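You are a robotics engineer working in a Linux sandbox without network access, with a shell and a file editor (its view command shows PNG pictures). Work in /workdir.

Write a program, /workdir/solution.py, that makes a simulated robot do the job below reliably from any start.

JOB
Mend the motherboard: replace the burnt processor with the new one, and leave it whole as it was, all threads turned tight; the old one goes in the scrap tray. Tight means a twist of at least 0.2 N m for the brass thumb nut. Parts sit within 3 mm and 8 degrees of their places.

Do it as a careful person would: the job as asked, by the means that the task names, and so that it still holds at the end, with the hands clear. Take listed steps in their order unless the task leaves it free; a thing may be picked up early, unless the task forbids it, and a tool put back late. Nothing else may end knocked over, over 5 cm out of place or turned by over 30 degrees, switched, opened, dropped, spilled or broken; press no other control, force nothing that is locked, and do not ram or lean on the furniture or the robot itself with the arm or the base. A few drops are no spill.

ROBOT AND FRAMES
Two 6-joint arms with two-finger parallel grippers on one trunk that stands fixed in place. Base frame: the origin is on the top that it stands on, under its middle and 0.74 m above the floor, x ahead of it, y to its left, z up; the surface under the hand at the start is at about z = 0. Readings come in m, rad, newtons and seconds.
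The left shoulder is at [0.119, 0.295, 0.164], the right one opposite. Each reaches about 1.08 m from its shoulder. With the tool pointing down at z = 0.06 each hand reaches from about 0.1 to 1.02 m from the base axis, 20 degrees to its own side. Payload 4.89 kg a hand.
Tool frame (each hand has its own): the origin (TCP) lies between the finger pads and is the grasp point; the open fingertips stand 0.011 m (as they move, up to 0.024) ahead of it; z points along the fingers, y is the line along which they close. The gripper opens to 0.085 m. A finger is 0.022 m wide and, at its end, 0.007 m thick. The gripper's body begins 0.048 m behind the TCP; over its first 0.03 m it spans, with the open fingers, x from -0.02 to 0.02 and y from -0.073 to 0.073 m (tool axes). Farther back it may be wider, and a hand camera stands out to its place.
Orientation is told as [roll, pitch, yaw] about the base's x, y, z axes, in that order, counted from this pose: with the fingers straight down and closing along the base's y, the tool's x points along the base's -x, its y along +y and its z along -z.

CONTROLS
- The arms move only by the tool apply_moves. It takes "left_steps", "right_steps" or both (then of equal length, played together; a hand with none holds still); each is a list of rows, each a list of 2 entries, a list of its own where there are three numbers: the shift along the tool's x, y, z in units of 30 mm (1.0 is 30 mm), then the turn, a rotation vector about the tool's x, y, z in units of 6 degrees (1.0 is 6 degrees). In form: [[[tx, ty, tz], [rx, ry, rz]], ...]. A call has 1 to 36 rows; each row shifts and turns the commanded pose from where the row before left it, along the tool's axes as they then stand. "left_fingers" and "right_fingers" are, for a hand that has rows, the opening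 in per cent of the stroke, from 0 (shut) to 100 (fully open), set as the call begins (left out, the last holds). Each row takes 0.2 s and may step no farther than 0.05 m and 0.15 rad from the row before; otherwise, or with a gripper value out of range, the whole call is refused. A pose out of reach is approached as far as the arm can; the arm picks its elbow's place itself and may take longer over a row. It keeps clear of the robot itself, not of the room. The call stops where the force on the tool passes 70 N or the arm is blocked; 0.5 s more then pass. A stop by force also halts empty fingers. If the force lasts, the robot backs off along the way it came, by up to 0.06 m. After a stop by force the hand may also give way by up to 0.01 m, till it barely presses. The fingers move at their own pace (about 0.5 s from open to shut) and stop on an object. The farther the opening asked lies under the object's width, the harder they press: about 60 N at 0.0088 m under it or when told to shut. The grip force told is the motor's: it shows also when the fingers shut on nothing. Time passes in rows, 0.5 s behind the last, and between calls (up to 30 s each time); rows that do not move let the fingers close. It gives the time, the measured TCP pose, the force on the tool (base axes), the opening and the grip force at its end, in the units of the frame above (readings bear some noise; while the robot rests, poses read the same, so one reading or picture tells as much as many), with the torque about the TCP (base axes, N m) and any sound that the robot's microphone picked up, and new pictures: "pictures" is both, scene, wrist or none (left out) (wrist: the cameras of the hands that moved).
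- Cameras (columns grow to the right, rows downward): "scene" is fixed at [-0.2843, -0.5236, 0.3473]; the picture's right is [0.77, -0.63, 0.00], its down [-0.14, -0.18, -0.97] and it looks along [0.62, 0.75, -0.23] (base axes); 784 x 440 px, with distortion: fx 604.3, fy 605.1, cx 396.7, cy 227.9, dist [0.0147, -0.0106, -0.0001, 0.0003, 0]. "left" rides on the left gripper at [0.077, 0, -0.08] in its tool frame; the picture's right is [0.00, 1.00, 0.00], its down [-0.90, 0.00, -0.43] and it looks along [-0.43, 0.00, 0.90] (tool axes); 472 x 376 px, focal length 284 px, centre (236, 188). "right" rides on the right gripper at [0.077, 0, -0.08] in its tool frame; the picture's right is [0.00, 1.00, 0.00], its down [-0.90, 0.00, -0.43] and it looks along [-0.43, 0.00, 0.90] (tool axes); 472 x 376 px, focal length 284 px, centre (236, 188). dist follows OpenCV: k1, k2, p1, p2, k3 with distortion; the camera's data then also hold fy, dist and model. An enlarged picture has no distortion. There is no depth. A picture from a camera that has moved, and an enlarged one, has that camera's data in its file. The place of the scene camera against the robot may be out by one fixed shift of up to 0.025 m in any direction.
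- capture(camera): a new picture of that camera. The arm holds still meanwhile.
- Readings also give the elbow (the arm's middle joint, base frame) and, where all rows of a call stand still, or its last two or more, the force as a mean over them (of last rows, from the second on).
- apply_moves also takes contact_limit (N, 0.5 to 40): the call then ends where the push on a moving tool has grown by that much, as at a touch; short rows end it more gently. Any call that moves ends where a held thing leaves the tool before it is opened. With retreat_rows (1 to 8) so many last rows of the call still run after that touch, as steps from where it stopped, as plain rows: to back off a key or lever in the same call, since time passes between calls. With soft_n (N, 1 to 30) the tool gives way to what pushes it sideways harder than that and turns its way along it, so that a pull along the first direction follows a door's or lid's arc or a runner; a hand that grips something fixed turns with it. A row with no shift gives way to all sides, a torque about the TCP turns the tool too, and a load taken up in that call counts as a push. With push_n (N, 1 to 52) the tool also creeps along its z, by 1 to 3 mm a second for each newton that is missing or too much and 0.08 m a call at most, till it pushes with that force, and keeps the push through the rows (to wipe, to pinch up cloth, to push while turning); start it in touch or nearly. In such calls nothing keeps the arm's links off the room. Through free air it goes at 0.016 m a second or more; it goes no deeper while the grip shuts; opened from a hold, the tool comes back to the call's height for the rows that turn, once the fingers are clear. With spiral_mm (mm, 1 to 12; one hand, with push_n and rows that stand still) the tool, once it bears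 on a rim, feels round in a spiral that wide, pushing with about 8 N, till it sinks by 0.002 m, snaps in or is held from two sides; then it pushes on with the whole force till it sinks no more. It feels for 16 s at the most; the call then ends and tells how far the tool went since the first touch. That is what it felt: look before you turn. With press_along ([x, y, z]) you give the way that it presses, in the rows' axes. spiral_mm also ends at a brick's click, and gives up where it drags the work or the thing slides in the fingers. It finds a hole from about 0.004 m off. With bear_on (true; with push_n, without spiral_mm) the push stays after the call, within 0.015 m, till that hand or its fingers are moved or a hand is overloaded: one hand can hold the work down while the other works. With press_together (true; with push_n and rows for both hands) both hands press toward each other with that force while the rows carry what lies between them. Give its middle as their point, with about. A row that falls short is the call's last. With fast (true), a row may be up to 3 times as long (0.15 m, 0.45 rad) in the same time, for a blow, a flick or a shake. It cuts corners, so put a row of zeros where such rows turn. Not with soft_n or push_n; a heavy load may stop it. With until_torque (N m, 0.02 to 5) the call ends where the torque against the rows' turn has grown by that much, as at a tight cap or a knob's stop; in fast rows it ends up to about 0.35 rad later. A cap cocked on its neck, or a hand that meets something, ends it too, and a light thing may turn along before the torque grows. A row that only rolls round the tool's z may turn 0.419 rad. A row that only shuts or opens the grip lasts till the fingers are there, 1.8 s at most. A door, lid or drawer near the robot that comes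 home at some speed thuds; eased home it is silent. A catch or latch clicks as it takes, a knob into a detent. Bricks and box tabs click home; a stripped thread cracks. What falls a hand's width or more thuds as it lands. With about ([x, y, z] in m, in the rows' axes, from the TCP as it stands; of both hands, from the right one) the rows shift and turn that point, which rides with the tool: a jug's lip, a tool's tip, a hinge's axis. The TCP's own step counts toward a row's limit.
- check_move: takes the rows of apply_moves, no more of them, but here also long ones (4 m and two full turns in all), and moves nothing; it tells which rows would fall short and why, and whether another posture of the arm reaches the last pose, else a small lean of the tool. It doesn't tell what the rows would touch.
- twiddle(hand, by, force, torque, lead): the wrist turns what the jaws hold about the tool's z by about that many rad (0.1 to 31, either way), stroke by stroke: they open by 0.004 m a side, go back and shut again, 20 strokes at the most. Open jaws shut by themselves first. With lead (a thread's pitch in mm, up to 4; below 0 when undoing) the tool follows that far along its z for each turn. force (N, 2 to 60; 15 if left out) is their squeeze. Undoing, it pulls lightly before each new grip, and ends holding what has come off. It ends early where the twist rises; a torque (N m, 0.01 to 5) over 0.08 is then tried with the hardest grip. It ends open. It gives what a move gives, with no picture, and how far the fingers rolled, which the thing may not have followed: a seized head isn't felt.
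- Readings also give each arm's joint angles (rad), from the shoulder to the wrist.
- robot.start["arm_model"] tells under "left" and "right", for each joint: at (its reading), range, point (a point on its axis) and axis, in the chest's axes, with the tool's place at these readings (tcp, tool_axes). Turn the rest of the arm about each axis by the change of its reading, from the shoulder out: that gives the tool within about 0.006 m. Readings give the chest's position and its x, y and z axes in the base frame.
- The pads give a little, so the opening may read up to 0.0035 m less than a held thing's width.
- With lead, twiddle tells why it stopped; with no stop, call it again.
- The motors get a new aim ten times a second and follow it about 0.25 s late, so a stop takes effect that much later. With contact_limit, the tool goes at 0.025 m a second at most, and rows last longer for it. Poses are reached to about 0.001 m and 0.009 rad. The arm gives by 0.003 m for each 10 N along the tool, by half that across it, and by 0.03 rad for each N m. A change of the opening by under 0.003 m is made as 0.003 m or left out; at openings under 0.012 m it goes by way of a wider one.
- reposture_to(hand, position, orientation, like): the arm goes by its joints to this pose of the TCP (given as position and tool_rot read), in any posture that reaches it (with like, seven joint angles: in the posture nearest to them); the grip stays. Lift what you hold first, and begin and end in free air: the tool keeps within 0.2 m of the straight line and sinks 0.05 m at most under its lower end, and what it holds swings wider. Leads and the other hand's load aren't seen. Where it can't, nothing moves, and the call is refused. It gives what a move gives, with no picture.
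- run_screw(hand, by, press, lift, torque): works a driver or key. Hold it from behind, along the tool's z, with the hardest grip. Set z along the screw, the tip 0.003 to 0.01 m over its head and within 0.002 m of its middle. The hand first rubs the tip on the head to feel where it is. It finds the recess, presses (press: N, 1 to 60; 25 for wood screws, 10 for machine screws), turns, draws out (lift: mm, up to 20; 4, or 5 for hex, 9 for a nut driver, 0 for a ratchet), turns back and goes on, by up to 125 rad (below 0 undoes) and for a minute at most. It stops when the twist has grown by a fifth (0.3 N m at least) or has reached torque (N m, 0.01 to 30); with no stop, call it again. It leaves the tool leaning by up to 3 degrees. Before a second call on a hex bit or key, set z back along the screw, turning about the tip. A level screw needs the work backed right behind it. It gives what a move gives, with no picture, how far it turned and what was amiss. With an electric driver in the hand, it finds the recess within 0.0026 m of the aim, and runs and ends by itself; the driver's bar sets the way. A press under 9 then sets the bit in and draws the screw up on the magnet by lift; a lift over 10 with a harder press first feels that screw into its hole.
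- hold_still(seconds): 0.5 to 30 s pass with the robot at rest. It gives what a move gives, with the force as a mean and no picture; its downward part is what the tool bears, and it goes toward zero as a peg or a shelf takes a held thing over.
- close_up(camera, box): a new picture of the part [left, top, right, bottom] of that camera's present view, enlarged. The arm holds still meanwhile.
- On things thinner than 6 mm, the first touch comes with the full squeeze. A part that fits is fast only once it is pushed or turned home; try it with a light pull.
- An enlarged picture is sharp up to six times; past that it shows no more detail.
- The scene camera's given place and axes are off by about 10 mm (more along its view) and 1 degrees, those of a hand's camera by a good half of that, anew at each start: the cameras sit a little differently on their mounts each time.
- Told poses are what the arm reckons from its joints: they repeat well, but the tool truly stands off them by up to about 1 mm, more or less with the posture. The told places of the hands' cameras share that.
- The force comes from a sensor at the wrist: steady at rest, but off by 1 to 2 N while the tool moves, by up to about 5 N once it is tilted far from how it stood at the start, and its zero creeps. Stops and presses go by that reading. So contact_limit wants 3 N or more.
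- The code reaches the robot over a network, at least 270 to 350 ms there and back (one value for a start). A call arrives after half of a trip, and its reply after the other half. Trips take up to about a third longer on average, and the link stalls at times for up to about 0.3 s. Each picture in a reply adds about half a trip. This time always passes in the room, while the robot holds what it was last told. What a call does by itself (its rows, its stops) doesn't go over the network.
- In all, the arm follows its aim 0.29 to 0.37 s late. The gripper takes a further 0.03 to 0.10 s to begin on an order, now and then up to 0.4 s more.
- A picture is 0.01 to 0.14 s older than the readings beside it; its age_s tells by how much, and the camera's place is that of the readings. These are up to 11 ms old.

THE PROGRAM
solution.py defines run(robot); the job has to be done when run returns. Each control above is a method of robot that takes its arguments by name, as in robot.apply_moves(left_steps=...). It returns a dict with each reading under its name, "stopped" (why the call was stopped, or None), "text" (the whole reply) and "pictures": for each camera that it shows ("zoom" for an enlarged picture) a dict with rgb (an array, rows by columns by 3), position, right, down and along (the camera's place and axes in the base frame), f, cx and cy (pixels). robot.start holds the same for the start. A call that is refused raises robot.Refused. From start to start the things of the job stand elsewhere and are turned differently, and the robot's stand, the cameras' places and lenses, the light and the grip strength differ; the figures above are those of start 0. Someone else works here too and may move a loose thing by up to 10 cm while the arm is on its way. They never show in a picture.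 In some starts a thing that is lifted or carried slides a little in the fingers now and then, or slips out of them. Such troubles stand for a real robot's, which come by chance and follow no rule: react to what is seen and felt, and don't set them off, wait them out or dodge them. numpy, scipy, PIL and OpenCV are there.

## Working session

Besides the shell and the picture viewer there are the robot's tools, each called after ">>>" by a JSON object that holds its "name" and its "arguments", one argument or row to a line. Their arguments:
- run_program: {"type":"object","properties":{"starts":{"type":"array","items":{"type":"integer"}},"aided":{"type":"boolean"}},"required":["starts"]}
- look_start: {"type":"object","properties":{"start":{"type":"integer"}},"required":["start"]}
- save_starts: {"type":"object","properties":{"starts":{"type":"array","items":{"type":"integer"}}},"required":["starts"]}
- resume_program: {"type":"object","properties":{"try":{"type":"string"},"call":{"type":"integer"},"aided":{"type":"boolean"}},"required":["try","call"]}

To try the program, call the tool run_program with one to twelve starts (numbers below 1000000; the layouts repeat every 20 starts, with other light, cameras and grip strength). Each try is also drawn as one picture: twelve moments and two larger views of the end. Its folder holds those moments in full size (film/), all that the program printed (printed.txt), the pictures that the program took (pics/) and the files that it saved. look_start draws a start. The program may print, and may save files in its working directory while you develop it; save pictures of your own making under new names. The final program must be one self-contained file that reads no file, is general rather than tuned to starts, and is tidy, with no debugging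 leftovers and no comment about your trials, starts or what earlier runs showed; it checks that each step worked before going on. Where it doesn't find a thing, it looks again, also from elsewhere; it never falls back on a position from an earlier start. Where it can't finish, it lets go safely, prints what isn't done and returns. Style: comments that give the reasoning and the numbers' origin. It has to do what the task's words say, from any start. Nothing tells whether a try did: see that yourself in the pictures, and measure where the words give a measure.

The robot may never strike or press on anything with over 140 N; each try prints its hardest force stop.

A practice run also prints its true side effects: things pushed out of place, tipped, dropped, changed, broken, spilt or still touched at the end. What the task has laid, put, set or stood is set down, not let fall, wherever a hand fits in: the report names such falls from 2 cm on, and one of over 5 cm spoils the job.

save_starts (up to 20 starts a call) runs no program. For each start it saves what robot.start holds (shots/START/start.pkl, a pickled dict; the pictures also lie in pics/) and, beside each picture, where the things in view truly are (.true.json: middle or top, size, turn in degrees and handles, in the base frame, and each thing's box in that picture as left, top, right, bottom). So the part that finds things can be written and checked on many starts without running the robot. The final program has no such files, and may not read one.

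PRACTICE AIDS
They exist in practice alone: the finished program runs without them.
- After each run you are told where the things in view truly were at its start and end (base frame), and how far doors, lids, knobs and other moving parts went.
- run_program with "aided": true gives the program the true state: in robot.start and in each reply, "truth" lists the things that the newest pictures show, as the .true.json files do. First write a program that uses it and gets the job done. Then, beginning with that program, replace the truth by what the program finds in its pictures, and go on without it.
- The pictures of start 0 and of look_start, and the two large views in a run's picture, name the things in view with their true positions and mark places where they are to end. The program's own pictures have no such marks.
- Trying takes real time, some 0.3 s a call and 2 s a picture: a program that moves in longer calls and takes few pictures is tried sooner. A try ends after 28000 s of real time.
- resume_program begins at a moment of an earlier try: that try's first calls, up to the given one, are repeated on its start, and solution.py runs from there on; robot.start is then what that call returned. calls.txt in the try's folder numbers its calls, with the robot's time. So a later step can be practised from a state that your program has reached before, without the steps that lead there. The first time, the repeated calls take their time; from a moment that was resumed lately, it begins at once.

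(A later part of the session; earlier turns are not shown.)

```bash
cd /workdir && sed -n 1,480p src/e_job.py
```

```text
# ---------------------------------------------------------------------------- the job

class Thing:
    """Something on the bench, and where it is believed to be."""

    def __init__(self, name, shape, period, body=None):
        self.name, self.shape, self.body = name, shape, body or shape
        self.period = period        # the turn after which it looks the same; 0 if it is round
        self.frame = None
        self.doubtful = False       # it may lie anywhere, and any way up

    def middle(self):
        return apply(self.frame, self.shape.middle)

    def is_upright(self):
        return tilt_of(self.frame) < 4 * DEG


class Part(Thing):
    """A thing that is carried. For its seat it is gripped across its x."""

    def __init__(self, name, shape, period, width, tips, opening, seat_y, seat_z, entry, slack):
        super().__init__(name, shape, period)
        self.width = width * MM
        self.tips = tips * MM           # height of the fingertips over its foot
        self.opening = opening * MM     # of the fingers going down round it
        self.in_board = shift(0, seat_y * MM, seat_z * MM)
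        self.entry = entry * MM         # this far over its seat it is clear of studs or guides
        self.slack = slack * MM         # seen higher than this over its seat, it stands on a rim
        self.seat = None
        self.grip = None                # its pose in the tool's frame
        self.gripped_shape = None
        self.height_error = 0.0         # of the camera's measure, where the part is known to sit

    def is_seated(self, frame):
        return np.linalg.norm((frame - self.seat)[:3, 3]) < 9 * MM


LEANS = np.arange(-40, 71, 10) * DEG        # beyond them the camera or the wrist meets the bench
Grasp = namedtuple('Grasp', 'tool width opening')

PITCH = 1 * MM              # of the studs' thread
THREAD = 6.2 * MM           # a nut comes free this far over its seat
SNUG = 0.6 * MM             # the nuts wait this far over their seats till both are on
TIGHT = 0.3                 # N m; the job asks for 0.2, and the sensor is good to 0.03
LIGHT_GRIP, HARD_GRIP = 5 * MM, 10 * MM     # asked under the width: about 35 N and 60 N
CARRY_HEIGHT, CARRY_STEP = 12 * MM, 18 * MM     # low and at 0.09 m/s: what slips does not tumble
ROOM = 0.13                 # the camera stands out 0.1 m from the TCP
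INNER_REACH = 0.26          # an upright tool gets no nearer than 0.24 m to the arm's axis
SURVEY = ((0.42, -0.52), (0.3, -0.22), (0.28, 0.0))
FURTHER_SURVEY = ((0.3, 0.15), (0.5, -0.2), (0.2, -0.1), (0.35, -0.7))


def is_new(tool, tried):
    """Whether a tool pose differs from all those tried, by 8 degrees or 12 mm."""
    return all(np.abs(tool - other)[:3, :3].max() > 0.14 or np.abs(tool - other)[:3, 3].max() > 12 * MM
               for other in tried)


class Job:
    def __init__(self, robot):
        self.robot = robot
        self.hand, self.idle_hand = Hand(robot, 'right'), Hand(robot, 'left')
        self.eye = Eye(robot, self.hand)
        self.bench = Bench()
        half, full = np.pi, 2 * np.pi
        self.board = Thing('board', board_shape(), full, BOARD_BODY)
        self.tray = Thing('scrap tray', tray_shape(), half, TRAY_BODY)
        self.pad = Thing('pad', pad_shape(), half / 2, PAD_BODY)
        # name, shape, period, width, fingertip height, opening, seat y and z, entry height, slack
        self.fan = Part('fan', fan_shape(), half, 55, 1.5, 72, 0, 68, 13, 1.5)
        self.nuts = [Part(f'{name} thumb nut', nut_shape(), 0, 25.6, 2.5, 38, y, 65, 29, 1.5)
                     for name, y in (('first', -STUD_Y), ('second', STUD_Y))]
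        self.bar = Part('clamp bar', bar_shape(), half, 14, 3.2, 30, 0, 55.7, 39, 2.5)
        self.sink = Part('heat sink', sink_shape(), half, 50, 12, 66, 0, 31.8, 10, 1.5)
        self.old, self.new = (
            Part(f'{name} processor', processor_shape(*colours), full, 40, -3, 52, 0, 26, 8, 1.2)
            for name, *colours in (('burnt', 'brown', 'olive'), ('new', 'grey', 'green')))
        self.parts = [self.fan, *self.nuts, self.bar, self.sink, self.old, self.new]

    def steps(self):
        """The job as (what it achieves, function, arguments)."""
        cooler = [self.fan, *self.nuts, self.bar, self.sink]
        steps = [('the board, tray and new processor found', self.survey)]
        steps += [(f'the {part.name} taken off', self.take_off, part) for part in cooler]
        steps += [('the burnt processor laid in the scrap tray', self.scrap)]
        steps += [(f'the {part.name} put on', self.put_on, part)
                  for part in (self.new, self.sink, self.bar)]
        steps += [(f'the {nut.name} screwed on', self.screw_on, nut) for nut in self.nuts]
        steps += [('the thumb nuts turned tight', self.tighten)]
        steps += [('the fan pushed on', self.put_on, self.fan)]
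        steps += [('the scrap tray checked', self.check_scrap)]
        return steps

    # ------------------------------------------------------------------------ finding things

    def survey(self):
        """Map the bench from over the leaflet's top, then calibrate the camera on the board."""
        self.idle_hand.rise(0.42)
        self.idle_hand.move(upright(0.45, 0.2, 0.5, 0))     # its wrist stays 0.1 m under the wall shelf
        self.hand.rise(0.4)
        views, things = [], (self.board, self.tray, self.pad)
        for k, place in enumerate(SURVEY + FURTHER_SURVEY):
            self.hand.move(upright(*place, 0.4, 90 * DEG), gap=OPEN)
            views.append(self.eye.wide())
            if k + 1 >= len(SURVEY):
                self.learn_bench_colour(views)
                if all([self.spot(thing, views) for thing in things]):
                    break
        else:
            missing = [thing.name for thing in things if thing.frame is None]
            raise Trouble('cannot see the ' + ' or the '.join(missing))
        views += self.calibrate()
        for view in views:
            view.camera = view.told @ self.eye.mount_error
            self.bench.add(view)
        for thing in (self.tray, self.pad):         # once more, with the camera's true place
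            thing.frame = find(views[:k + 1], thing.shape, thing.frame, (0.024, 0.024, 0),
                               (0, 0, 5 * DEG), 4 * MM, RESTING, count=1).frame
        self.bench.finish(things)
        for part in self.parts:
            part.seat = part.frame = self.board.frame @ part.in_board
        self.new.frame = self.pad.frame @ shift(z=16 * MM)      # on the pad's pedestal

    def learn_bench_colour(self, views):
        """The bench is what most of the survey pictures show."""
        if self.eye.bench_chroma is None:
            samples = np.concatenate([chroma(view.rgb[:250:4, ::4]).reshape(-1, 2) for view in views])
            mode = np.median(samples, axis=0)
            for _ in range(5):
                mode = samples[np.linalg.norm(samples - mode, axis=1) < 0.12].mean(0)
            self.eye.bench_chroma = mode
            for view in views:
                view.bench_chroma = mode

    def glimpses(self, thing, view, count, way_up=np.eye(4), height=0):
        """The fits anywhere in a wide view that have the thing's colours."""
        eye, shape = view.camera[:3, 3], thing.shape
        middle = eye + view.camera[:3, 2] * (height - eye[2]) / view.camera[2, 2]
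        reach = 0.7 * eye[2]
        swing = thing.period / 2 if abs(way_up[2, 2]) > 0.5 else np.pi
        fits = find_all([view], shape, lying(shape, way_up, middle), (reach, reach, 0), (0, 0, swing),
                        max(shape.radius / 12, 4 * MM), RESTING, count=count)
        return [fit for fit in fits if fit.colour > 0.45]

    def spot(self, thing, views):
        """Find a large thing in the survey views."""
        if thing.frame is None:
            fits = [fit for view in views for fit in self.glimpses(thing, view, 2) if fit.met > 0.4]
            if fits:
                thing.frame = max(fits, key=merit).frame
        return thing.frame is not None

    def calibrate(self):
        """Find the board and the error of the camera's told place together. Views from four
        sides separate the two, shifted views fix the yaw, near and leaning ones the rest."""
        shape, rough = self.board.shape, self.board.frame
        self.hand.move(upright(rough[0, 3], rough[1, 3], 0.4, 90 * DEG))
        views, sightings = [], []
        for yaw, aside, height, lean in ((90, 0, 0.25, 0), (180, 0.05, 0.19, 0), (180, -0.05, 0.19, 0),
                                         (90, 0, 0.2, 25), (90, 0, 0.125, 0), (0, 0.05, 0.19, 0),
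                                         (0, -0.05, 0.19, 0), (-90, 0, 0.2, 0), (-90, 0, 0.125, 0)):
            goal = rough @ upright(0, aside, height, yaw * DEG) @ turn(y=lean * DEG)
            if not self.hand.can_reach(goal):
                continue
            self.hand.move(goal)
            view = self.eye.wide()
            views.append(view)
            fit = find([view], shape, rough, (0.03, 0.03, 0.021), (0, 0, 4 * DEG), 3 * MM, LOOSE, count=2)
            if fit.met > 0.55:
                seen, pixels, _ = view.outline(shape, fit.frame)
                sightings.append((view, shape.points[seen][::3], pixels[::3]))
                if len(sightings) == 1:
                    rough = shift(*fit.frame[:2, 3]) @ turn(z=yaw_of(fit.frame))
        if len(sightings) < 4:
            raise Trouble('cannot make out the board')
        # The mount is good to about 8 mm and 0.6 degrees; the board lies on the bench, at z = 0.
        spread = np.array([8 * MM] * 3 + [0.6 * DEG] * 3 + [0.03, 0.03, 5 * DEG])

        def unknowns(x):
            x = x * spread
            return twist(x[:6]), shift(*rough[:2, 3] + x[6:8]) @ turn(z=yaw_of(rough) + x[8])

        def misfit(x):
            error, frame = unknowns(x)
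            return np.concatenate([x] + [
                (view.project(apply(inv(view.told @ error) @ frame, points)) - pixels).ravel() / 1.5
                for view, points, pixels in sightings])

        solution = np.zeros(9)
        for loss in ('soft_l1', 'cauchy'):      # the second all but ignores a view that was misread
            solution = optimize.least_squares(misfit, solution, loss=loss).x
        self.eye.mount_error, self.board.frame = unknowns(solution)
        return views

    def see(self, thing, guess):
        """Whether an upright thing lies about there, seen from where the hand is. Notes its pose."""
        view = self.eye.close(thing.shape, guess, 15 * MM)
        fit = find([view], thing.shape, guess, (0.02, 0.02, 0), (0, 0, thing.period / 2),
                   thing.shape.radius / 16 + 0.5 * MM, RESTING)
        if fit.met < 0.55 or merit(fit) < 0.7:
            return False
        thing.frame = fit.frame
        return True

    def sight(self, thing, guess):
        """The same from close above it; for a part, from straight over its grasp."""
        grasp = self.usual_grasp(thing, guess) if isinstance(thing, Part) else None
        hover = self.raised(grasp.tool) if grasp else next(self.hovers(guess[:3, 3], 0.15), None)
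        return hover is not None and self.travel(hover, OPEN) and self.see(thing, guess)

    def views_round(self, place, radius, count):
        """Close views of a place from different sides."""
        views, corners = [], place + lattice(*[[-radius, radius]] * 3)
        for hover in self.hovers(place, 0.11):
            if self.travel(hover, OPEN):
                views.append(self.eye.enlarged(corners))
            if len(views) == count:
                break
        return views

    def inspect(self, thing, place, proof):
        """Whether the thing lies about there in any pose, with a fit of that merit."""
        views = self.views_round(place, thing.shape.radius + 0.02, 3)
        if len(views) < 2:
            return False
        fits = sorted(find_anyhow(views, thing.shape, thing.period, place), key=merit, reverse=True)
        frame = next((fit.frame for fit in fits if merit(fit) > proof and fit.colour > 0.3
                      and self.may_lie(thing, fit.frame)), None)
        if frame is None:
            return False
        if not thing.period:    # a round thing's x is free: take the level one
            frame = frame @ turn(z=np.arctan2(-frame[2, 0], frame[2, 1]))
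        thing.frame, thing.doubtful = frame, False
        if thing.is_upright() and frame[2, 3] < 2 * MM:
            thing.frame = shift(*frame[:2, 3]) @ turn(z=yaw_of(frame))      # flat on the bench
        return True

    def may_lie(self, thing, frame):
        """Whether the thing would be borne by something there, without being sunk into the bench or
        board, or taken for another part or for the socket, which looks like a processor."""
        outside = apply(frame, thing.shape.skin)
        floor = np.minimum(self.relief(-4 * MM, thing).under(outside), PCB_TOP * MM)
        others = [part.middle() for part in self.parts if part is not thing and not part.doubtful]
        others.append(apply(self.board.frame, [0, 0, 21 * MM]))
        return ((outside[:, 2] - floor).min() > -2.5 * MM
                and self.relief(6 * MM, thing).clearance(outside) < 5 * MM
                and np.linalg.norm(others - apply(frame, thing.shape.middle), axis=1).min() > 6 * MM)

    def suspects(self, thing, view):
        """Places in a wide view where the thing may lie, on the bench or on something,
        the likeliest first."""
        shape, places = thing.shape, []
        fits = [fit for way_up, height in product(shape.ways_up, (0, 0.025))
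                for fit in self.glimpses(thing, view, 4, way_up, height)]
        known = [view.pixels(part.middle()) for part in self.parts      # its twin, if it has one
                 if part is not thing and part.shape.radius == shape.radius]
        for frame, _, _ in sorted(fits, key=merit, reverse=True):
            middle = apply(frame, shape.middle)
            pixel = view.pixels(middle)
            if (self.bench.room(middle) > -0.02         # the leaflet has pictures of the parts
                    and all(np.linalg.norm(pixel - other) > 0.014 * view.scale(frame) for other in known)):
                known.append(pixel)
                places.append(np.r_[middle[:2], apply(frame, shape.corners())[:, 2].min()])
        return places[:3]

    def locate(self, thing):
        """Make sure of a thing's pose, searching farther and farther if it is not as it was."""
        if not thing.doubtful and thing.is_upright() and self.sight(thing, thing.frame):
            return
        print(f'Looking for the {thing.name}.')
        last = np.r_[thing.middle()[:2], np.clip(thing.frame[2, 3], 0, 0.03)]
        thing.doubtful = True
        for yaw, proof in ((90, 0.95), (0, 0.8)):       # true fits come to 1.0 to 1.4, false ones to 0.75
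            tried = []
            for lookout in self.lookouts(last, yaw * DEG):
                if not (self.hand.can_reach(lookout) and self.travel(lookout, OPEN)):
                    continue
                for place in self.suspects(thing, self.eye.wide()) + [last]:
                    if all(np.linalg.norm((place - other)[:2]) > 0.018 for other in tried):
                        tried.append(place)
                        if self.inspect(thing, place, proof):
                            return
        raise Trouble(f'cannot find the {thing.name}')

    def lookouts(self, near, yaw):
        """Poses for wide views of the bench, the nearest first."""
        places = lattice(np.arange(0.1, 0.7, 0.05), np.arange(-0.8, 0.5, 0.05))
        usable = (self.bench.room(places) > ROOM - 0.02) & self.within_reach(places)
        chosen = []
        for place in sorted(places[usable], key=lambda place: np.linalg.norm(place - near[:2])):
            if all(np.linalg.norm(place - other) > 0.14 for other in chosen):
                chosen.append(place)
        return [upright(*place, 0.25, yaw) for place in chosen]

    def hovers(self, place, height):
        """Poses that look at a place from different sides and from that height over it. Beside a tall
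        thing the tool has to lean, or else to stay above it."""
        outward = place[:2] - self.hand.base
        over = self.hand.base + outward * max(1, (INNER_REACH + 0.01) / np.linalg.norm(outward))
        for (lean, least), yaw in product(((0, 0), (35, 0), (-25, 0), (0, OVER_LEAFLET + 0.02)),
                                          (90, -30, 180, -90, 30, 135)):
            hover = upright(*over, place[2], yaw * DEG) @ turn(y=lean * DEG) @ shift(z=-height)
            hover[2, 3] = max(hover[2, 3], least, self.safe_heights([hover], OPEN)[0])
            if self.bench.intrusion(apply(hover, hand_skin(OPEN))) <= 0 and self.hand.can_reach(hover):
                yield hover

    # ------------------------------------------------------------------------ getting about

    def within_reach(self, places):
        reach = np.linalg.norm(places[..., :2] - self.hand.base, axis=-1)
        return (reach > INNER_REACH + 0.02) & (reach < 0.75)

    def relief(self, margin, without=None):
        return Relief([thing for thing in (self.board, self.tray, self.pad, *self.parts)
                       if thing not in (without, self.hand.load)], margin)

    def skin(self, gap=None):
        """Points on the outside of the hand and its load, in the tool's frame."""
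        part = self.hand.load
        if part:
            return np.r_[hand_skin(self.hand.gap), apply(part.grip, part.shape.skin)]
        return np.r_[hand_skin(self.hand.gap), hand_skin(gap or self.hand.gap)]

    def safe_heights(self, tools, gap=None):
        """The lowest TCP heights at which the hand may move sideways through these poses."""
        if self.hand.load:
            relief, clear = self.relief(12 * MM), CARRY_HEIGHT
        else:
            relief, clear = self.relief(26 * MM), 35 * MM
        skin = self.skin(gap)
        return np.array([tool[2, 3] - relief.clearance(apply(tool, skin)) + clear for tool in tools])

    def bend(self, a, b, inner_reach):
        """Where the best way between two places bends. Each centimetre too near to a tall thing or
        to the arm's own axis makes a way count three times longer. A load goes round things
        rather than over them."""
        bends = np.r_[[(a + b) / 2], self.bench.cells[::7, :2]]
        relief, cost = self.relief(30 * MM), 0
        for end in (a, b):
            leg = end + np.linspace(0, 1, 16)[:, None, None] * (bends - end)
            cramp = (np.maximum(ROOM - self.bench.room(leg), 0)
                     + np.maximum(inner_reach - np.linalg.norm(leg - self.hand.base, axis=2), 0))
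            toll = 1 + 300 * cramp + (60 * relief.under(leg) if self.hand.load else 0)
            cost += toll.mean(0) * np.linalg.norm(bends - end, axis=1)
        return bends[cost.argmin()]

    def ways(self, goal, gap):
        """Paths to a pose, round tall things and over low ones, the best first. They differ in
        their bend and in where the tool turns; the last ones go over everything."""
        hand, skin = self.hand, self.skin(gap)
        step = CARRY_STEP if hand.load else ROW_SHIFT
        start, end = hand.tool[:3, 3], goal[:3, 3]
        axes_at, angle = hand.turning(goal)
        if distance(hand.tool, goal) < 4 * MM and angle < 4 * DEG:      # all but straight up or down
            yield hand.line(goal, step)
        allowed = max(self.bench.intrusion(apply(tool, skin)) for tool in (hand.tool, goal)) + Bench.CELL
        bends = [self.bend(start[:2], end[:2], reach) for reach in (INNER_REACH, INNER_REACH + 0.1)]
        for lift, bend in product((0, OVER_LEAFLET), (*bends, self.board.frame[:2, 3])):
            corners = np.repeat([start, [*bend, start[2]], [*end[:2], start[2]]], 2, axis=0)
            first, second = (np.linalg.norm(bend - place[:2]) + 1e-6 for place in (start, end))
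            even = first / (first + second)
            for shares in ((0, 0, even, even, 1, 1), (0, 0, 0, 1, 1, 1), (0, 1, 1, 1, 1, 1), (0, 0, 0, 0, 0, 1)):
                way = hand.stations(corners, shares, angle, step)
                heights = self.safe_heights([pose(axes_at(share), place) for *place, share in way], gap) + lift
                heights[[0, -1]] = np.maximum(heights[[0, -1]], [start[2], end[2]])
                # Climb and sink at a slope of 1.5; in a turn the camera goes round at 0.1 m.
                gone = np.cumsum(np.linalg.norm(np.diff(way, axis=0, prepend=way[:1]) * [1, 1, 0, 0.1 * angle], axis=1))
                way[:, 2] = (heights - 1.5 * np.abs(gone - gone[:, None])).max(1)
                way = np.r_[way[:1], way, [[*end, 1]]]
                path = hand.through(way[:, :3], way[:, 3], goal, min(1.5 * step, ROW_SHIFT + 2 * MM))
                if max(self.bench.intrusion(apply(tool, skin)) for tool in path) <= allowed:
                    yield path

    def travel(self, goal, gap=None):
        """Go to a pose; an empty hand takes that opening on the way. True if it got there."""
        gap = None if self.hand.load else gap
        path = next(filter(self.hand.can_follow, self.ways(goal, gap)), None)
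        return path is not None and self.hand.follow(path, gap)

    def raised(self, tool):
        """The pose over this one from which its surroundings are in good view."""
        return shift(z=0.07) @ tool

    # ------------------------------------------------------------------------ holding things

    def usual_grasp(self, part, frame, failed=()):
        """The grasp of an upright part that suits its seat, or None if there is no way to it.
        Close to the arm's own base the tool has to lean; that is about the closing line,
        so the pads stay flat."""
        checks = [(self.relief(margin, part), hand_skin(gap))
                  for margin, gap in ((2 * MM, part.opening), (0, part.width))]
        if part.period:
            yaws = (90, -90)
        else:
            frame, yaws = shift(*frame[:3, 3]), (90, 0, 180, -90, 45, 135, -45, -135)
        for lean, yaw in product((0, -15, 15, -24, 24), yaws):
            tool = (frame @ upright(0, 0, part.tips, yaw * DEG) @ turn(y=lean * DEG)
                    @ shift(z=-tip_lead(part.width)))
            if not part.is_seated(frame):
                lack = max(0, *(0.7 * MM - relief.clearance(apply(tool, skin)) for relief, skin in checks))
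                if lack > 4.5 * MM - min(part.tips, 0) or not self.bench.is_free(apply(tool, checks[0][1])):
                    continue
                tool = shift(z=lack) @ tool
            if is_new(tool, failed) and self.hand.can_reach(self.raised(tool), tool):
                return Grasp(tool, part.width, part.opening)
        return None

    def close_on(self, width, squeeze=HARD_GRIP):
        """Shut the fingers. True if they stop at that width."""
        self.hand.set_gap(max(width - squeeze, 0))
        return -3.2 * MM < self.hand.gap - width < 2 * MM

    def note_grip(self, part):
        """Measure a part that has just been gripped the usual way and still rests. The fingers
        have drawn it to their middle and squared it up."""
        hand = self.hand
        level = turn(z=yaw_of(hand.tool @ DOWN))
        guess = shift(*part.frame[:3, 3]) @ level @ turn(z=-90 * DEG)
        if part.period and abs(wrap(yaw_of(guess) - yaw_of(part.frame))) > 90 * DEG:
            guess = guess @ turn(z=np.pi)
        guess = shift(*-hand.tool[:3, 1] * (inv(hand.tool) @ guess)[1, 3] * [1, 1, 0]) @ guess
        view = self.eye.close(part.shape, guess, 8 * MM)
        fit = find([view], part.shape, guess, (4 * MM, 0, 0), (0, 0, 0), 0.7 * MM, GRIPPED, level[:3, :3])
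        if fit.met < 0.45:
            return False
        part.grip = inv(hand.tool) @ fit.frame
        part.gripped_shape = as_seen(view, part.shape, fit.frame)
        hand.load = part
        return True

    def reach_for(self, grasp):
        """Come down round a part, in the plane of the pads, and shut the fingers on it."""
        hand, across = self.hand, grasp.tool[:3, 1]
        back = shift(*0.025 * (Z - across[2] * across)) @ grasp.tool
        if not self.travel(shift(z=0.01) @ back, grasp.opening):
            return False
        hand.move(back)
        hand.move(grasp.tool, step=5 * MM, contact_limit=5)
        if hand.tool[2, 3] - grasp.tool[2, 3] < 2 * MM and self.close_on(grasp.width):
            return True
        hand.release(grasp.opening)
        hand.move(shift(z=0.01) @ back, step=CARRY_STEP)
        return False

    def pick(self, part):
        """Find a part, stand it upright if it is not, grip it and lift it a little."""
        hand, failed = self.hand, []
        for _ in range(10):
            self.locate(part)
            grasp = self.usual_grasp(part, part.frame, failed) if part.is_upright() else None
            if grasp is None:
                self.set_right(part, failed)
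                continue
            if self.reach_for(grasp):
                if self.note_grip(part):
                    # Slowly: the fan's sleeves let go with a jerk, at up to 40 N.
                    lift = part.entry + 8 * MM if part.is_seated(part.frame) else CARRY_HEIGHT
                    hand.rise(hand.tool[2, 3] + lift, step=5 * MM)
                    return
                self.let_go(grasp.opening)
            failed.append(grasp.tool)
            part.doubtful = True
        raise Trouble(f'cannot grip the {part.name}')

    def check_grip(self, part):
        """Look at the held part, which may have slid or swung between the pads.
        Gives its pose, or None if it cannot be made out."""
        tool = self.hand.tool
        expected, axes, shape = tool @ part.grip, tool[:3, :3], part.gripped_shape
        view = self.eye.close(shape, expected, 12 * MM)
        fit = refine([view], shape, expected, axes, HELD)
        slid = find([view], shape, expected, (15 * MM, 0, 15 * MM), (0, 42 * DEG, 0), 1.5 * MM, SLID,
                    axes, count=6)
        if merit(slid) > merit(fit) + 0.04:
            fit = slid
        if fit.met < 0.5:
            return None
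        part.grip = inv(tool) @ fit.frame
        return fit.frame
```

```bash
cd /workdir && sed -n 481,945p src/e_job.py
```

```text
    def tool_for(self, part, frame):
        """The tool pose that puts the held part at frame."""
        return frame @ inv(part.grip)

    def lower(self, goal):
        """Go down to a pose, or till the load bears. The arm gives 0.3 mm a newton and stops
        0.3 s late, so 2 mm rows overshoot by under 10 N."""
        self.hand.move(shift(z=-1.5 * MM) @ goal, step=2 * MM, contact_limit=5)

    def let_go(self, opening):
        hand = self.hand
        hand.release(opening)
        hand.move(shift(z=0.025) @ hand.tool, step=0.01)

    def set_down(self, part, frame):
        """Carry the held part to a level place and stand it there. False if there is no way."""
        hand, goal = self.hand, self.tool_for(part, frame)
        if not self.travel(shift(z=CARRY_HEIGHT + 6 * MM) @ goal):
            return False
        self.lower(goal)
        part.frame = shift(*(hand.tool - goal)[:2, 3]) @ frame
        # If it bears early, it has slid or something lies there.
        part.doubtful = hand.tool[2, 3] - goal[2, 3] > 4 * MM - min(part.tips, 0)
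        self.let_go(min(hand.gap + 12 * MM, OPEN))
        return True

    def put_away(self, part, rest=np.eye(4)):
        """Stand the held part on the bench."""
        for _ in range(5):
            frame = self.free_place(part, rest)
            done = self.set_down(part, frame)
            if not done or part.doubtful:
                self.bench.bare &= np.linalg.norm(self.bench.cells[:, :2] - frame[:2, 3], axis=1) > 0.04
            if done:
                return
        raise Trouble(f'no way to put the {part.name} down')

    def free_place(self, part, rest=np.eye(4)):
        """A pose on the bare bench for the held part, as near as there is room for it and the
        hand. rest is its pose on the bench's origin."""
        def radius(thing):
            return max(thing.shape.radius, thing.opening / 2 + 0.02)

        hand, cells = self.hand, self.bench.cells
        taken = np.any([self.bench.under(thing.shape, thing.frame, 0.015)
                        for thing in (self.board, self.tray, self.pad)], axis=0)
        usable = self.bench.distance_from(taken) > radius(part)
        for other in self.parts:
            if other is not part:
                usable &= (np.linalg.norm(cells[:, :2] - other.middle()[:2], axis=1)
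                           > radius(part) + radius(other) + 0.01)
        usable &= self.bench.bare & (self.bench.clearance > ROOM) & self.within_reach(cells)
        away = np.linalg.norm(cells[:, :2] - hand.tool[:2, 3], axis=1)
        relief, skin = self.relief(12 * MM), hand_skin(OPEN)
        unturned = yaw_of(hand.tool @ DOWN) - yaw_of(self.tool_for(part, rest) @ DOWN)
        while usable.any():
            place = cells[np.argmin(np.where(usable, away, np.inf))]
            for yaw in (0, 45, -45, 90, -90, 135, -135, 180):
                frame = shift(*place) @ turn(z=unturned + yaw * DEG) @ rest
                tool = self.tool_for(part, frame)
                points = apply(tool, skin)
                heights = relief.under(points)
                if (((heights == 0) | (points[:, 2] > heights + 10 * MM)).all()
                        and self.bench.intrusion(points) < -0.01
                        and hand.can_reach(self.raised(tool), tool)):
                    return frame
            usable &= np.linalg.norm(cells - place, axis=1) > 0.03
        raise Trouble(f'no room to put the {part.name} down')

    def persist(self, part, attempt):
        """Repeat an attempt with a part till it has worked; a dropped part is picked up again."""
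        for _ in range(8):
            try:
                if attempt():
                    return
            except Dropped:
                print(f'The {part.name} has slipped out of the fingers.')
                part.frame, part.doubtful = self.hand.tool @ part.grip, True
                self.hand.rise(self.hand.tool[2, 3] + 0.05)
        raise Trouble(f'the {part.name} does not get to its place')

    # ------------------------------------------------------------------------ things lying askew

    def odd_grasps(self, part):
        """Every grasp of the part as it lies that is clear of its surroundings, with its drawbacks."""
        relief, outside = self.relief(2 * MM, part), apply(part.frame, part.shape.skin)
        for middle, line, width in part.shape.pinches:
            middle, line = apply(part.frame, middle), part.frame[:3, :3] @ line
            if abs(line[2]) > 0.6:
                continue
            opening = min(width + 12 * MM, OPEN)
            skin, fingers = np.r_[hand_skin(opening), hand_skin(width)], finger_solids(opening)
            down = line[2] * line - Z
            down /= np.linalg.norm(down)
            for across, lean, aside in product((line, -line), LEANS, span(9 * MM, 4.5 * MM)):
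                base = pose(np.array([np.cross(across, down), across, down]).T, middle) @ turn(y=lean)
                for depth in np.array([10, 7, 4, 2, 0]) * MM:      # of the fingertips past the middle
                    tool = base @ shift(aside, 0, depth - tip_lead(width))
                    points, held = apply(tool, skin), apply(inv(tool), outside)
                    # The part must keep off the palm and lie nowhere in the open fingers' way down.
                    if (relief.clearance(points) > 0.8 * MM and self.bench.is_free(points)
                            and ((held[:, 2] > -42 * MM) | (held[:, 0] < -45 * MM)).all()
                            and not blocked(held, down @ tool[:3, :3], fingers).any()):
                        yield (Grasp(tool, width, opening),
                               abs(lean) + 2 * abs(line[2]) + 30 * abs(aside) - 80 * depth)

    def rests(self, part, grasp):
        """The ways to stand a part so gripped on the bench, turned about the closing line:
        (how far from upright that leaves it, the tool's lean, its pose on the bench's origin)."""
        grip, skin = inv(grasp.tool) @ part.frame, hand_skin(grasp.width)
        for down, rank in part.shape.downs:
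            x, y, z = grip[:3, :3] @ down
            if abs(y) > 0.1:
                continue
            wanted = np.arctan2(-x, z)
            lean = np.clip(wanted, LEANS[0], LEANS[-1])
            if abs(wanted - lean) > (part.shape.tipping if rank == 0 else 0):
                continue
            tool = DOWN @ turn(y=lean)
            tool = shift(z=-apply(tool @ grip, part.shape.skin)[:, 2].min()) @ tool
            if apply(tool, skin)[:, 2].min() > 1.5 * MM:
                rest = tool @ grip
                yield rank + 0.5 * (wanted != lean), lean, shift(*-apply(rest, part.shape.middle)[:2]) @ rest

    def set_right(self, part, failed):
        """Move a part that lies askew or hemmed in to a free place, as upright as one grasp
        allows. The tool can lean by little more than a right angle in all, so a part that is
        upside down is stood on its side first."""
        hand, tried = self.hand, list(failed)
        plans = [(10 * rank + cost + 0.5 * abs(lean), grasp, rest) for grasp, cost in self.odd_grasps(part)
                 for rank, lean, rest in self.rests(part, grasp)]
        for _, grasp, rest in sorted(plans, key=lambda plan: plan[0]):
            if is_new(grasp.tool, tried):
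                if hand.can_reach(self.raised(grasp.tool), grasp.tool):
                    break
                tried.append(grasp.tool)
        else:
            return self.drag_out(part)
        if self.reach_for(grasp):
            part.grip, hand.load = inv(grasp.tool) @ part.frame, part
            hand.rise(hand.tool[2, 3] + CARRY_HEIGHT, step=5 * MM)
            self.put_away(part, rest)
        else:
            failed.append(grasp.tool)
        part.doubtful = True

    def drag_out(self, part):
        """Draw a part that the fingers cannot get round towards open ground, with the shut
        fingertips on its top."""
        hand, relief = self.hand, self.relief(14 * MM, part)
        outside, (x, y, z) = apply(part.frame, part.shape.skin), part.middle()

        def crowding(pull):
            return (relief.under(outside + pull).mean() + 0.1 * np.linalg.norm(pull)
                    + 0.3 * max(ROOM - self.bench.room(part.middle() + pull), 0))

        pull = min((np.r_[pull, 0] for reach in (0.015, 0.03) for pull in circle(reach, count=16)), key=crowding)
        top = outside[:, 2].max()
        for lean, yaw in product((0, -20, 20), (90, 0, 180, -90)):
            tool = upright(x, y, top, yaw * DEG) @ turn(y=lean * DEG) @ shift(z=-tip_lead(0))
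            if (self.bench.is_free(apply(tool, hand_skin(0))) and hand.can_reach(self.raised(tool), tool)
                    and self.travel(shift(z=0.012) @ tool, gap=0)):
                break
        else:
            raise Trouble(f'cannot reach the {part.name}')
        self.lower(shift(z=z - top) @ tool)
        hand.move(shift(*pull) @ hand.tool, step=3 * MM, push_n=3)
        hand.rise(hand.tool[2, 3] + 0.04)
        part.frame, part.doubtful = shift(*pull) @ part.frame, True

    # ------------------------------------------------------------------------ taking apart

    def take_off(self, part):
        def attempt():
            if part.doubtful:
                self.locate(part)
            if part in self.nuts and part.is_seated(part.frame):
                self.unscrew(part)
            else:
                self.pick(part)
            self.put_away(part)
            self.locate(part)
            return part.is_upright() and part.frame[2, 3] < 2 * MM

        self.persist(part, attempt)

    def over_nut(self, nut, height):
        """The tool, turned as it is now, at the grip of a nut that is so high over its seat."""
        x, y, z = nut.seat[:3, 3]
        return upright(x, y, z + height + nut.tips + tip_lead(nut.width), yaw_of(self.hand.tool @ DOWN))

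    def reach_round(self, nut, height):
        """Bring the open fingers down round a nut on its stud."""
        hand = self.hand
        x, y = nut.seat[:2, 3]
        if not (self.travel(upright(x, y, 0.14, 90 * DEG), nut.opening)
                and hand.move(self.over_nut(nut, height + 0.02))
                and hand.move(self.over_nut(nut, height), step=5 * MM, contact_limit=5)):
            raise Trouble(f'something is in the way of the {nut.name}')

    def turn_wrist(self, nut, height, wrist):
        """Let go of a nut and turn the wrist to that angle."""
        hand = self.hand
        if hand.asked != nut.opening:
            hand.release(nut.opening)
        hand.roll(wrist - hand.wrist)
        if np.linalg.norm((hand.tool - self.over_nut(nut, height))[:3, 3]) > 0.8 * MM:
            hand.move(self.over_nut(nut, height))

    def regrip(self, nut, height, wrist, squeeze):
        """Grip a nut anew with the wrist at that angle. Gives the force reading of the free hand."""
        self.turn_wrist(nut, height, wrist)
        free = self.hand.force[2]
        if not self.close_on(nut.width, squeeze):
            raise Trouble(f'the {nut.name} is not on its stud')
        return free

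    def nut_height(self, nut, guess):
        """How high a nut on its stud is over its seat, or None if it cannot be made out."""
        frame = shift(z=guess) @ nut.seat
        view = self.eye.close(nut.shape, frame, 6 * MM)
        spread = np.array([0.15 * MM, 0.15 * MM, 5 * MM, 0.3 * DEG, 0.3 * DEG, 0.1 * DEG])
        fit = find([view], nut.shape, frame, (0, 0, 8 * MM), (0, 0, 0), 0.5 * MM, spread)
        return fit.frame[2, 3] - nut.seat[2, 3] - nut.height_error if fit.met > 0.4 else None

    def unscrew(self, nut):
        """Turn a nut up in strokes of the wrist's whole range till it can be lifted off."""
        hand, stroke = self.hand, 2 * WRIST_RANGE
        climb = stroke / (2 * np.pi) * PITCH
        height = nut.frame[2, 3] - nut.seat[2, 3]
        self.reach_round(nut, height)
        if height == 0:
            self.turn_wrist(nut, 0, WRIST_RANGE)
            nut.height_error = np.clip(self.nut_height(nut, 0) or 0, -1.2 * MM, 1.2 * MM)
        for k in range(14):
            free = self.regrip(nut, height, WRIST_RANGE, LIGHT_GRIP if k else HARD_GRIP)
            hand.roll(-stroke, -climb)
            height = min(height + climb, THREAD + 0.5 * MM)
            if height < THREAD - 0.5 * MM:
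                continue
            # A nut that the thread still holds pulls back with about 7 N when raised by 3 mm.
            hand.play([[[0, 0, -0.1], [0, 0, 0]], STILL, STILL])
            if hand.force[2] > free - 3.5:
                break
            hand.move(self.over_nut(nut, height))
        else:
            raise Trouble(f'the {nut.name} does not come off')
        hand.move(self.over_nut(nut, height))
        self.regrip(nut, THREAD, hand.wrist_at(upright(*hand.tool[:3, 3], 90 * DEG)), HARD_GRIP)
        nut.frame = shift(z=THREAD) @ nut.seat
        if not self.note_grip(nut):
            raise Trouble(f'cannot make out the {nut.name}')
        hand.move(self.over_nut(nut, nut.entry + 5 * MM), step=5 * MM)

    def places_in_tray(self):
        """Poses for the burnt processor in the tray, the middle first. Off the middle the fingers
        (41 mm to either side at the rim's height) still clear the walls, 62 and 52 mm out."""
        for lean, (along_grip, across), quarter in product(
                (0, 12, -12, 20, -20), [(0, 0), *product((-1, 1), repeat=2)], range(4)):
            inner = (62, 52) if quarter % 2 == 0 else (52, 62)
            yield (self.tray.frame @ turn(z=quarter * np.pi / 2)
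                   @ shift(along_grip * (inner[0] - 44) * MM, across * (inner[1] - 28) * MM,
                           (4 + 20 * np.sin(abs(lean) * DEG)) * MM) @ turn(x=lean * DEG))

    def over_tray(self):
        """Carry the burnt processor over the tray, which may be moved meanwhile. Gives its place,
        or None if there is no way with this grasp."""
        hand, tray = self.hand, self.tray
        for _ in range(4):
            for frame in self.places_in_tray():
                tool = self.tool_for(self.old, frame)
                if (abs(hand.wrist_at(tool) - hand.wrist) < 2.4 and hand.can_reach(self.raised(tool), tool)
                        and self.travel(shift(z=26 * MM + CARRY_HEIGHT) @ tool)):       # over the rim
                    break
            else:
                return None
            before = tray.frame
            if not self.see(tray, before):
                self.locate(tray)
            elif distance(before, tray.frame) < 4 * MM:
                return frame
        return None

    def is_scrapped(self):
        self.locate(self.tray)
        self.locate(self.old)
        x, y, z = apply(inv(self.tray.frame), self.old.middle())
        return abs(x) < 50 * MM and abs(y) < 40 * MM and z < 15 * MM

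    def scrap(self):
        old = self.old

        def attempt():
            self.locate(self.tray)
            self.pick(old)
            frame = self.over_tray()
            if frame is None or not self.set_down(old, frame):
                self.put_away(old)
                return False
            old.frame = shift(*old.frame[:2, 3], 4 * MM) @ turn(z=yaw_of(old.frame))     # on its floor
            return self.is_scrapped()

        self.persist(old, attempt)

    def check_scrap(self):
        if not self.is_scrapped():
            self.scrap()

    # ------------------------------------------------------------------------ putting together

    def offer(self, part, target):
        """Bring the held part into its guides or onto its studs. True once it is down at target."""
        hand = self.hand
        clear = part.entry - (target[2, 3] - part.seat[2, 3]) + 2 * MM
        rim = 9 * MM if part is self.fan else part.slack        # the fan's sleeves grip before it is down
        if not self.travel(shift(z=clear + 8 * MM) @ self.tool_for(part, target)):
            return False
        for _ in range(3):
            now = self.check_grip(part)
            if now is None or tilt_of(now) > 7 * DEG:       # it has swung: better gripped anew
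                return False
            goal = self.tool_for(part, target)
            hand.move(shift(z=clear) @ goal, step=5 * MM, contact_limit=8)
            hand.settle(shift(z=clear) @ goal)
            hand.snapped = False
            self.lower(goal)
            now = self.check_grip(part)
            if now is not None and now[2, 3] - target[2, 3] > rim:
                hand.play([STILL] * 2, push_n=6, spiral_mm=4)       # it bears on a rim: feel round
                now = self.check_grip(part)
            if part is self.fan and now is not None and distance(now, target) < 2.5 * MM:
                now = self.push_home(part)
            # One camera tells a part that has slid to about 3 mm along its line of sight.
            if now is not None and np.linalg.norm((now - target)[:3, 3]) < 3.5 * MM:
                return True
            hand.rise(goal[2, 3] + clear + 8 * MM, step=5 * MM)
        return False

    def push_home(self, part):
        """A push fit takes up to 45 N. It goes home by only 1.2 mm, so the ear tells it best."""
        for force in (25, 40, 52):
            if not self.hand.snapped:
                self.hand.play([STILL] * 8, push_n=force)
        return self.check_grip(part)

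    def misfit(self, part):
        """How far any corner of a part is over or under its seat, seen from two sides."""
        shape = part.shape
        views = self.views_round(apply(part.seat, shape.middle), shape.radius, 2)
        fit = find(views, shape, part.seat, [2 * MM] * 3, [3 * DEG] * 3, 1 * MM, LOOSE, count=2)
        if fit.met < 0.45 or distance(fit.frame, part.seat) > 2.5 * MM:
            part.doubtful = True
            return np.inf
        part.frame = fit.frame
        return np.abs(apply(fit.frame, shape.corners()) - apply(part.seat, shape.corners()))[:, 2].max()

    def put_on(self, part):
        # What still measures high when it has been seated anew is likely the camera's error.
        tolerances = (part.slack + extra * MM for extra in chain([0.2, 0.6], repeat(1.5)))

        def attempt():
            self.pick(part)
            # A nut slides down the stud as far as the thread's start.
            target = shift(z=THREAD * (part in self.nuts)) @ part.seat
            if not self.offer(part, target):
                self.put_away(part)
                return False
            part.frame = target
            if part in self.nuts:
                self.hand.release(part.opening)
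                return True
            self.let_go(part.opening)
            return self.misfit(part) < next(tolerances)

        self.persist(part, attempt)

    def screw_on(self, nut):
        """Run a nut down to just over the bar. The bar rocks on the heat sink's edge, so a nut
        that goes lower than its seat lifts the other end six times as much."""
        hand, height = self.hand, THREAD
        self.put_on(nut)
        for _ in range(16):
            if height < SNUG + 0.1 * MM:
                break
            stroke = min(2 * WRIST_RANGE, (height - SNUG) / PITCH * 2 * np.pi)
            drop = stroke / (2 * np.pi) * PITCH
            # Every stroke ends at the wrist angle from which the seated nut was measured.
            self.regrip(nut, height, WRIST_RANGE - stroke, LIGHT_GRIP)
            hand.play([[[0, 0, 1 * MM / 0.03], [0, 0, 0]]])         # 3 N, so that the thread catches
            if hand.roll(stroke, drop, until_torque=0.15):
                height -= drop
            elif height > THREAD - 2 * MM:      # it has caught askew: back, and once more
                hand.roll(-WRIST_RANGE - hand.wrist, -PITCH)
            else:
                break
            self.turn_wrist(nut, height, WRIST_RANGE)
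            seen = self.nut_height(nut, height)
            if seen is not None:    # good to 0.3 mm; the turns tell more once the thread has caught
                height += (seen - height) * (0.4 if abs(seen - height) < 0.6 * MM else 1)
        else:
            raise Trouble(f'the {nut.name} does not run down its thread')
        nut.frame = shift(z=height) @ nut.seat
        hand.release(nut.opening)
        hand.rise(0.14)

    def twist_tight(self, nut):
        """Turn a nut till it takes the torque. Gives its height over the seat."""
        hand, height = self.hand, nut.frame[2, 3] - nut.seat[2, 3]
        self.reach_round(nut, height)
        hand.settle(self.over_nut(nut, height))
        for _ in range(4):
            hand.read(self.robot.twiddle(hand=hand.side, by=2 * np.pi, force=30, torque=TIGHT,
                                         lead=PITCH / MM))
            if 'torque asked for' in hand.reply['text']:
                break
        else:
            raise Trouble(f'the {nut.name} does not come tight')
        hand.release(nut.opening)
        self.turn_wrist(nut, 0, WRIST_RANGE)
        height = self.nut_height(nut, 0) or 0
        nut.frame = shift(z=height) @ nut.seat
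        hand.rise(0.14)
        return height

    def tighten(self):
        """Each nut loads the other through the bar, so the one tightened first is gone over again.
        A nut that ends high would keep the fan from going home: then the other is backed off."""
        first, second = self.nuts
        for _ in range(3):
            if self.twist_tight(second) < 1.5 * MM:
                self.twist_tight(first)
                self.twist_tight(second)
                return
            self.reach_round(first, 0)
            self.regrip(first, 0, WRIST_RANGE, HARD_GRIP)
            self.hand.roll(-np.pi, -PITCH / 2)
            self.hand.release(first.opening)
        raise Trouble('the clamp bar does not come down level')

    def withdraw(self):
        """Put down what is held and take the hand away."""
        hand = self.hand
        try:
            if hand.load:
                self.put_away(hand.load)
        except (Trouble, Dropped):
            pass
        if not hand.load:
            hand.rise(0.2)
            hand.rise(0.32, gap=OPEN)


def run(robot):
    job = Job(robot)
    steps = job.steps()
    try:
        while steps:
            _, function, *arguments = steps[0]
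            function(*arguments)
            steps.pop(0)
        print('The motherboard is mended.')
    except (Trouble, robot.Refused) as reason:
        print(f'Stopped: {reason}. Not done: ' + '; '.join(step[0] for step in steps) + '.')
    job.withdraw()
```

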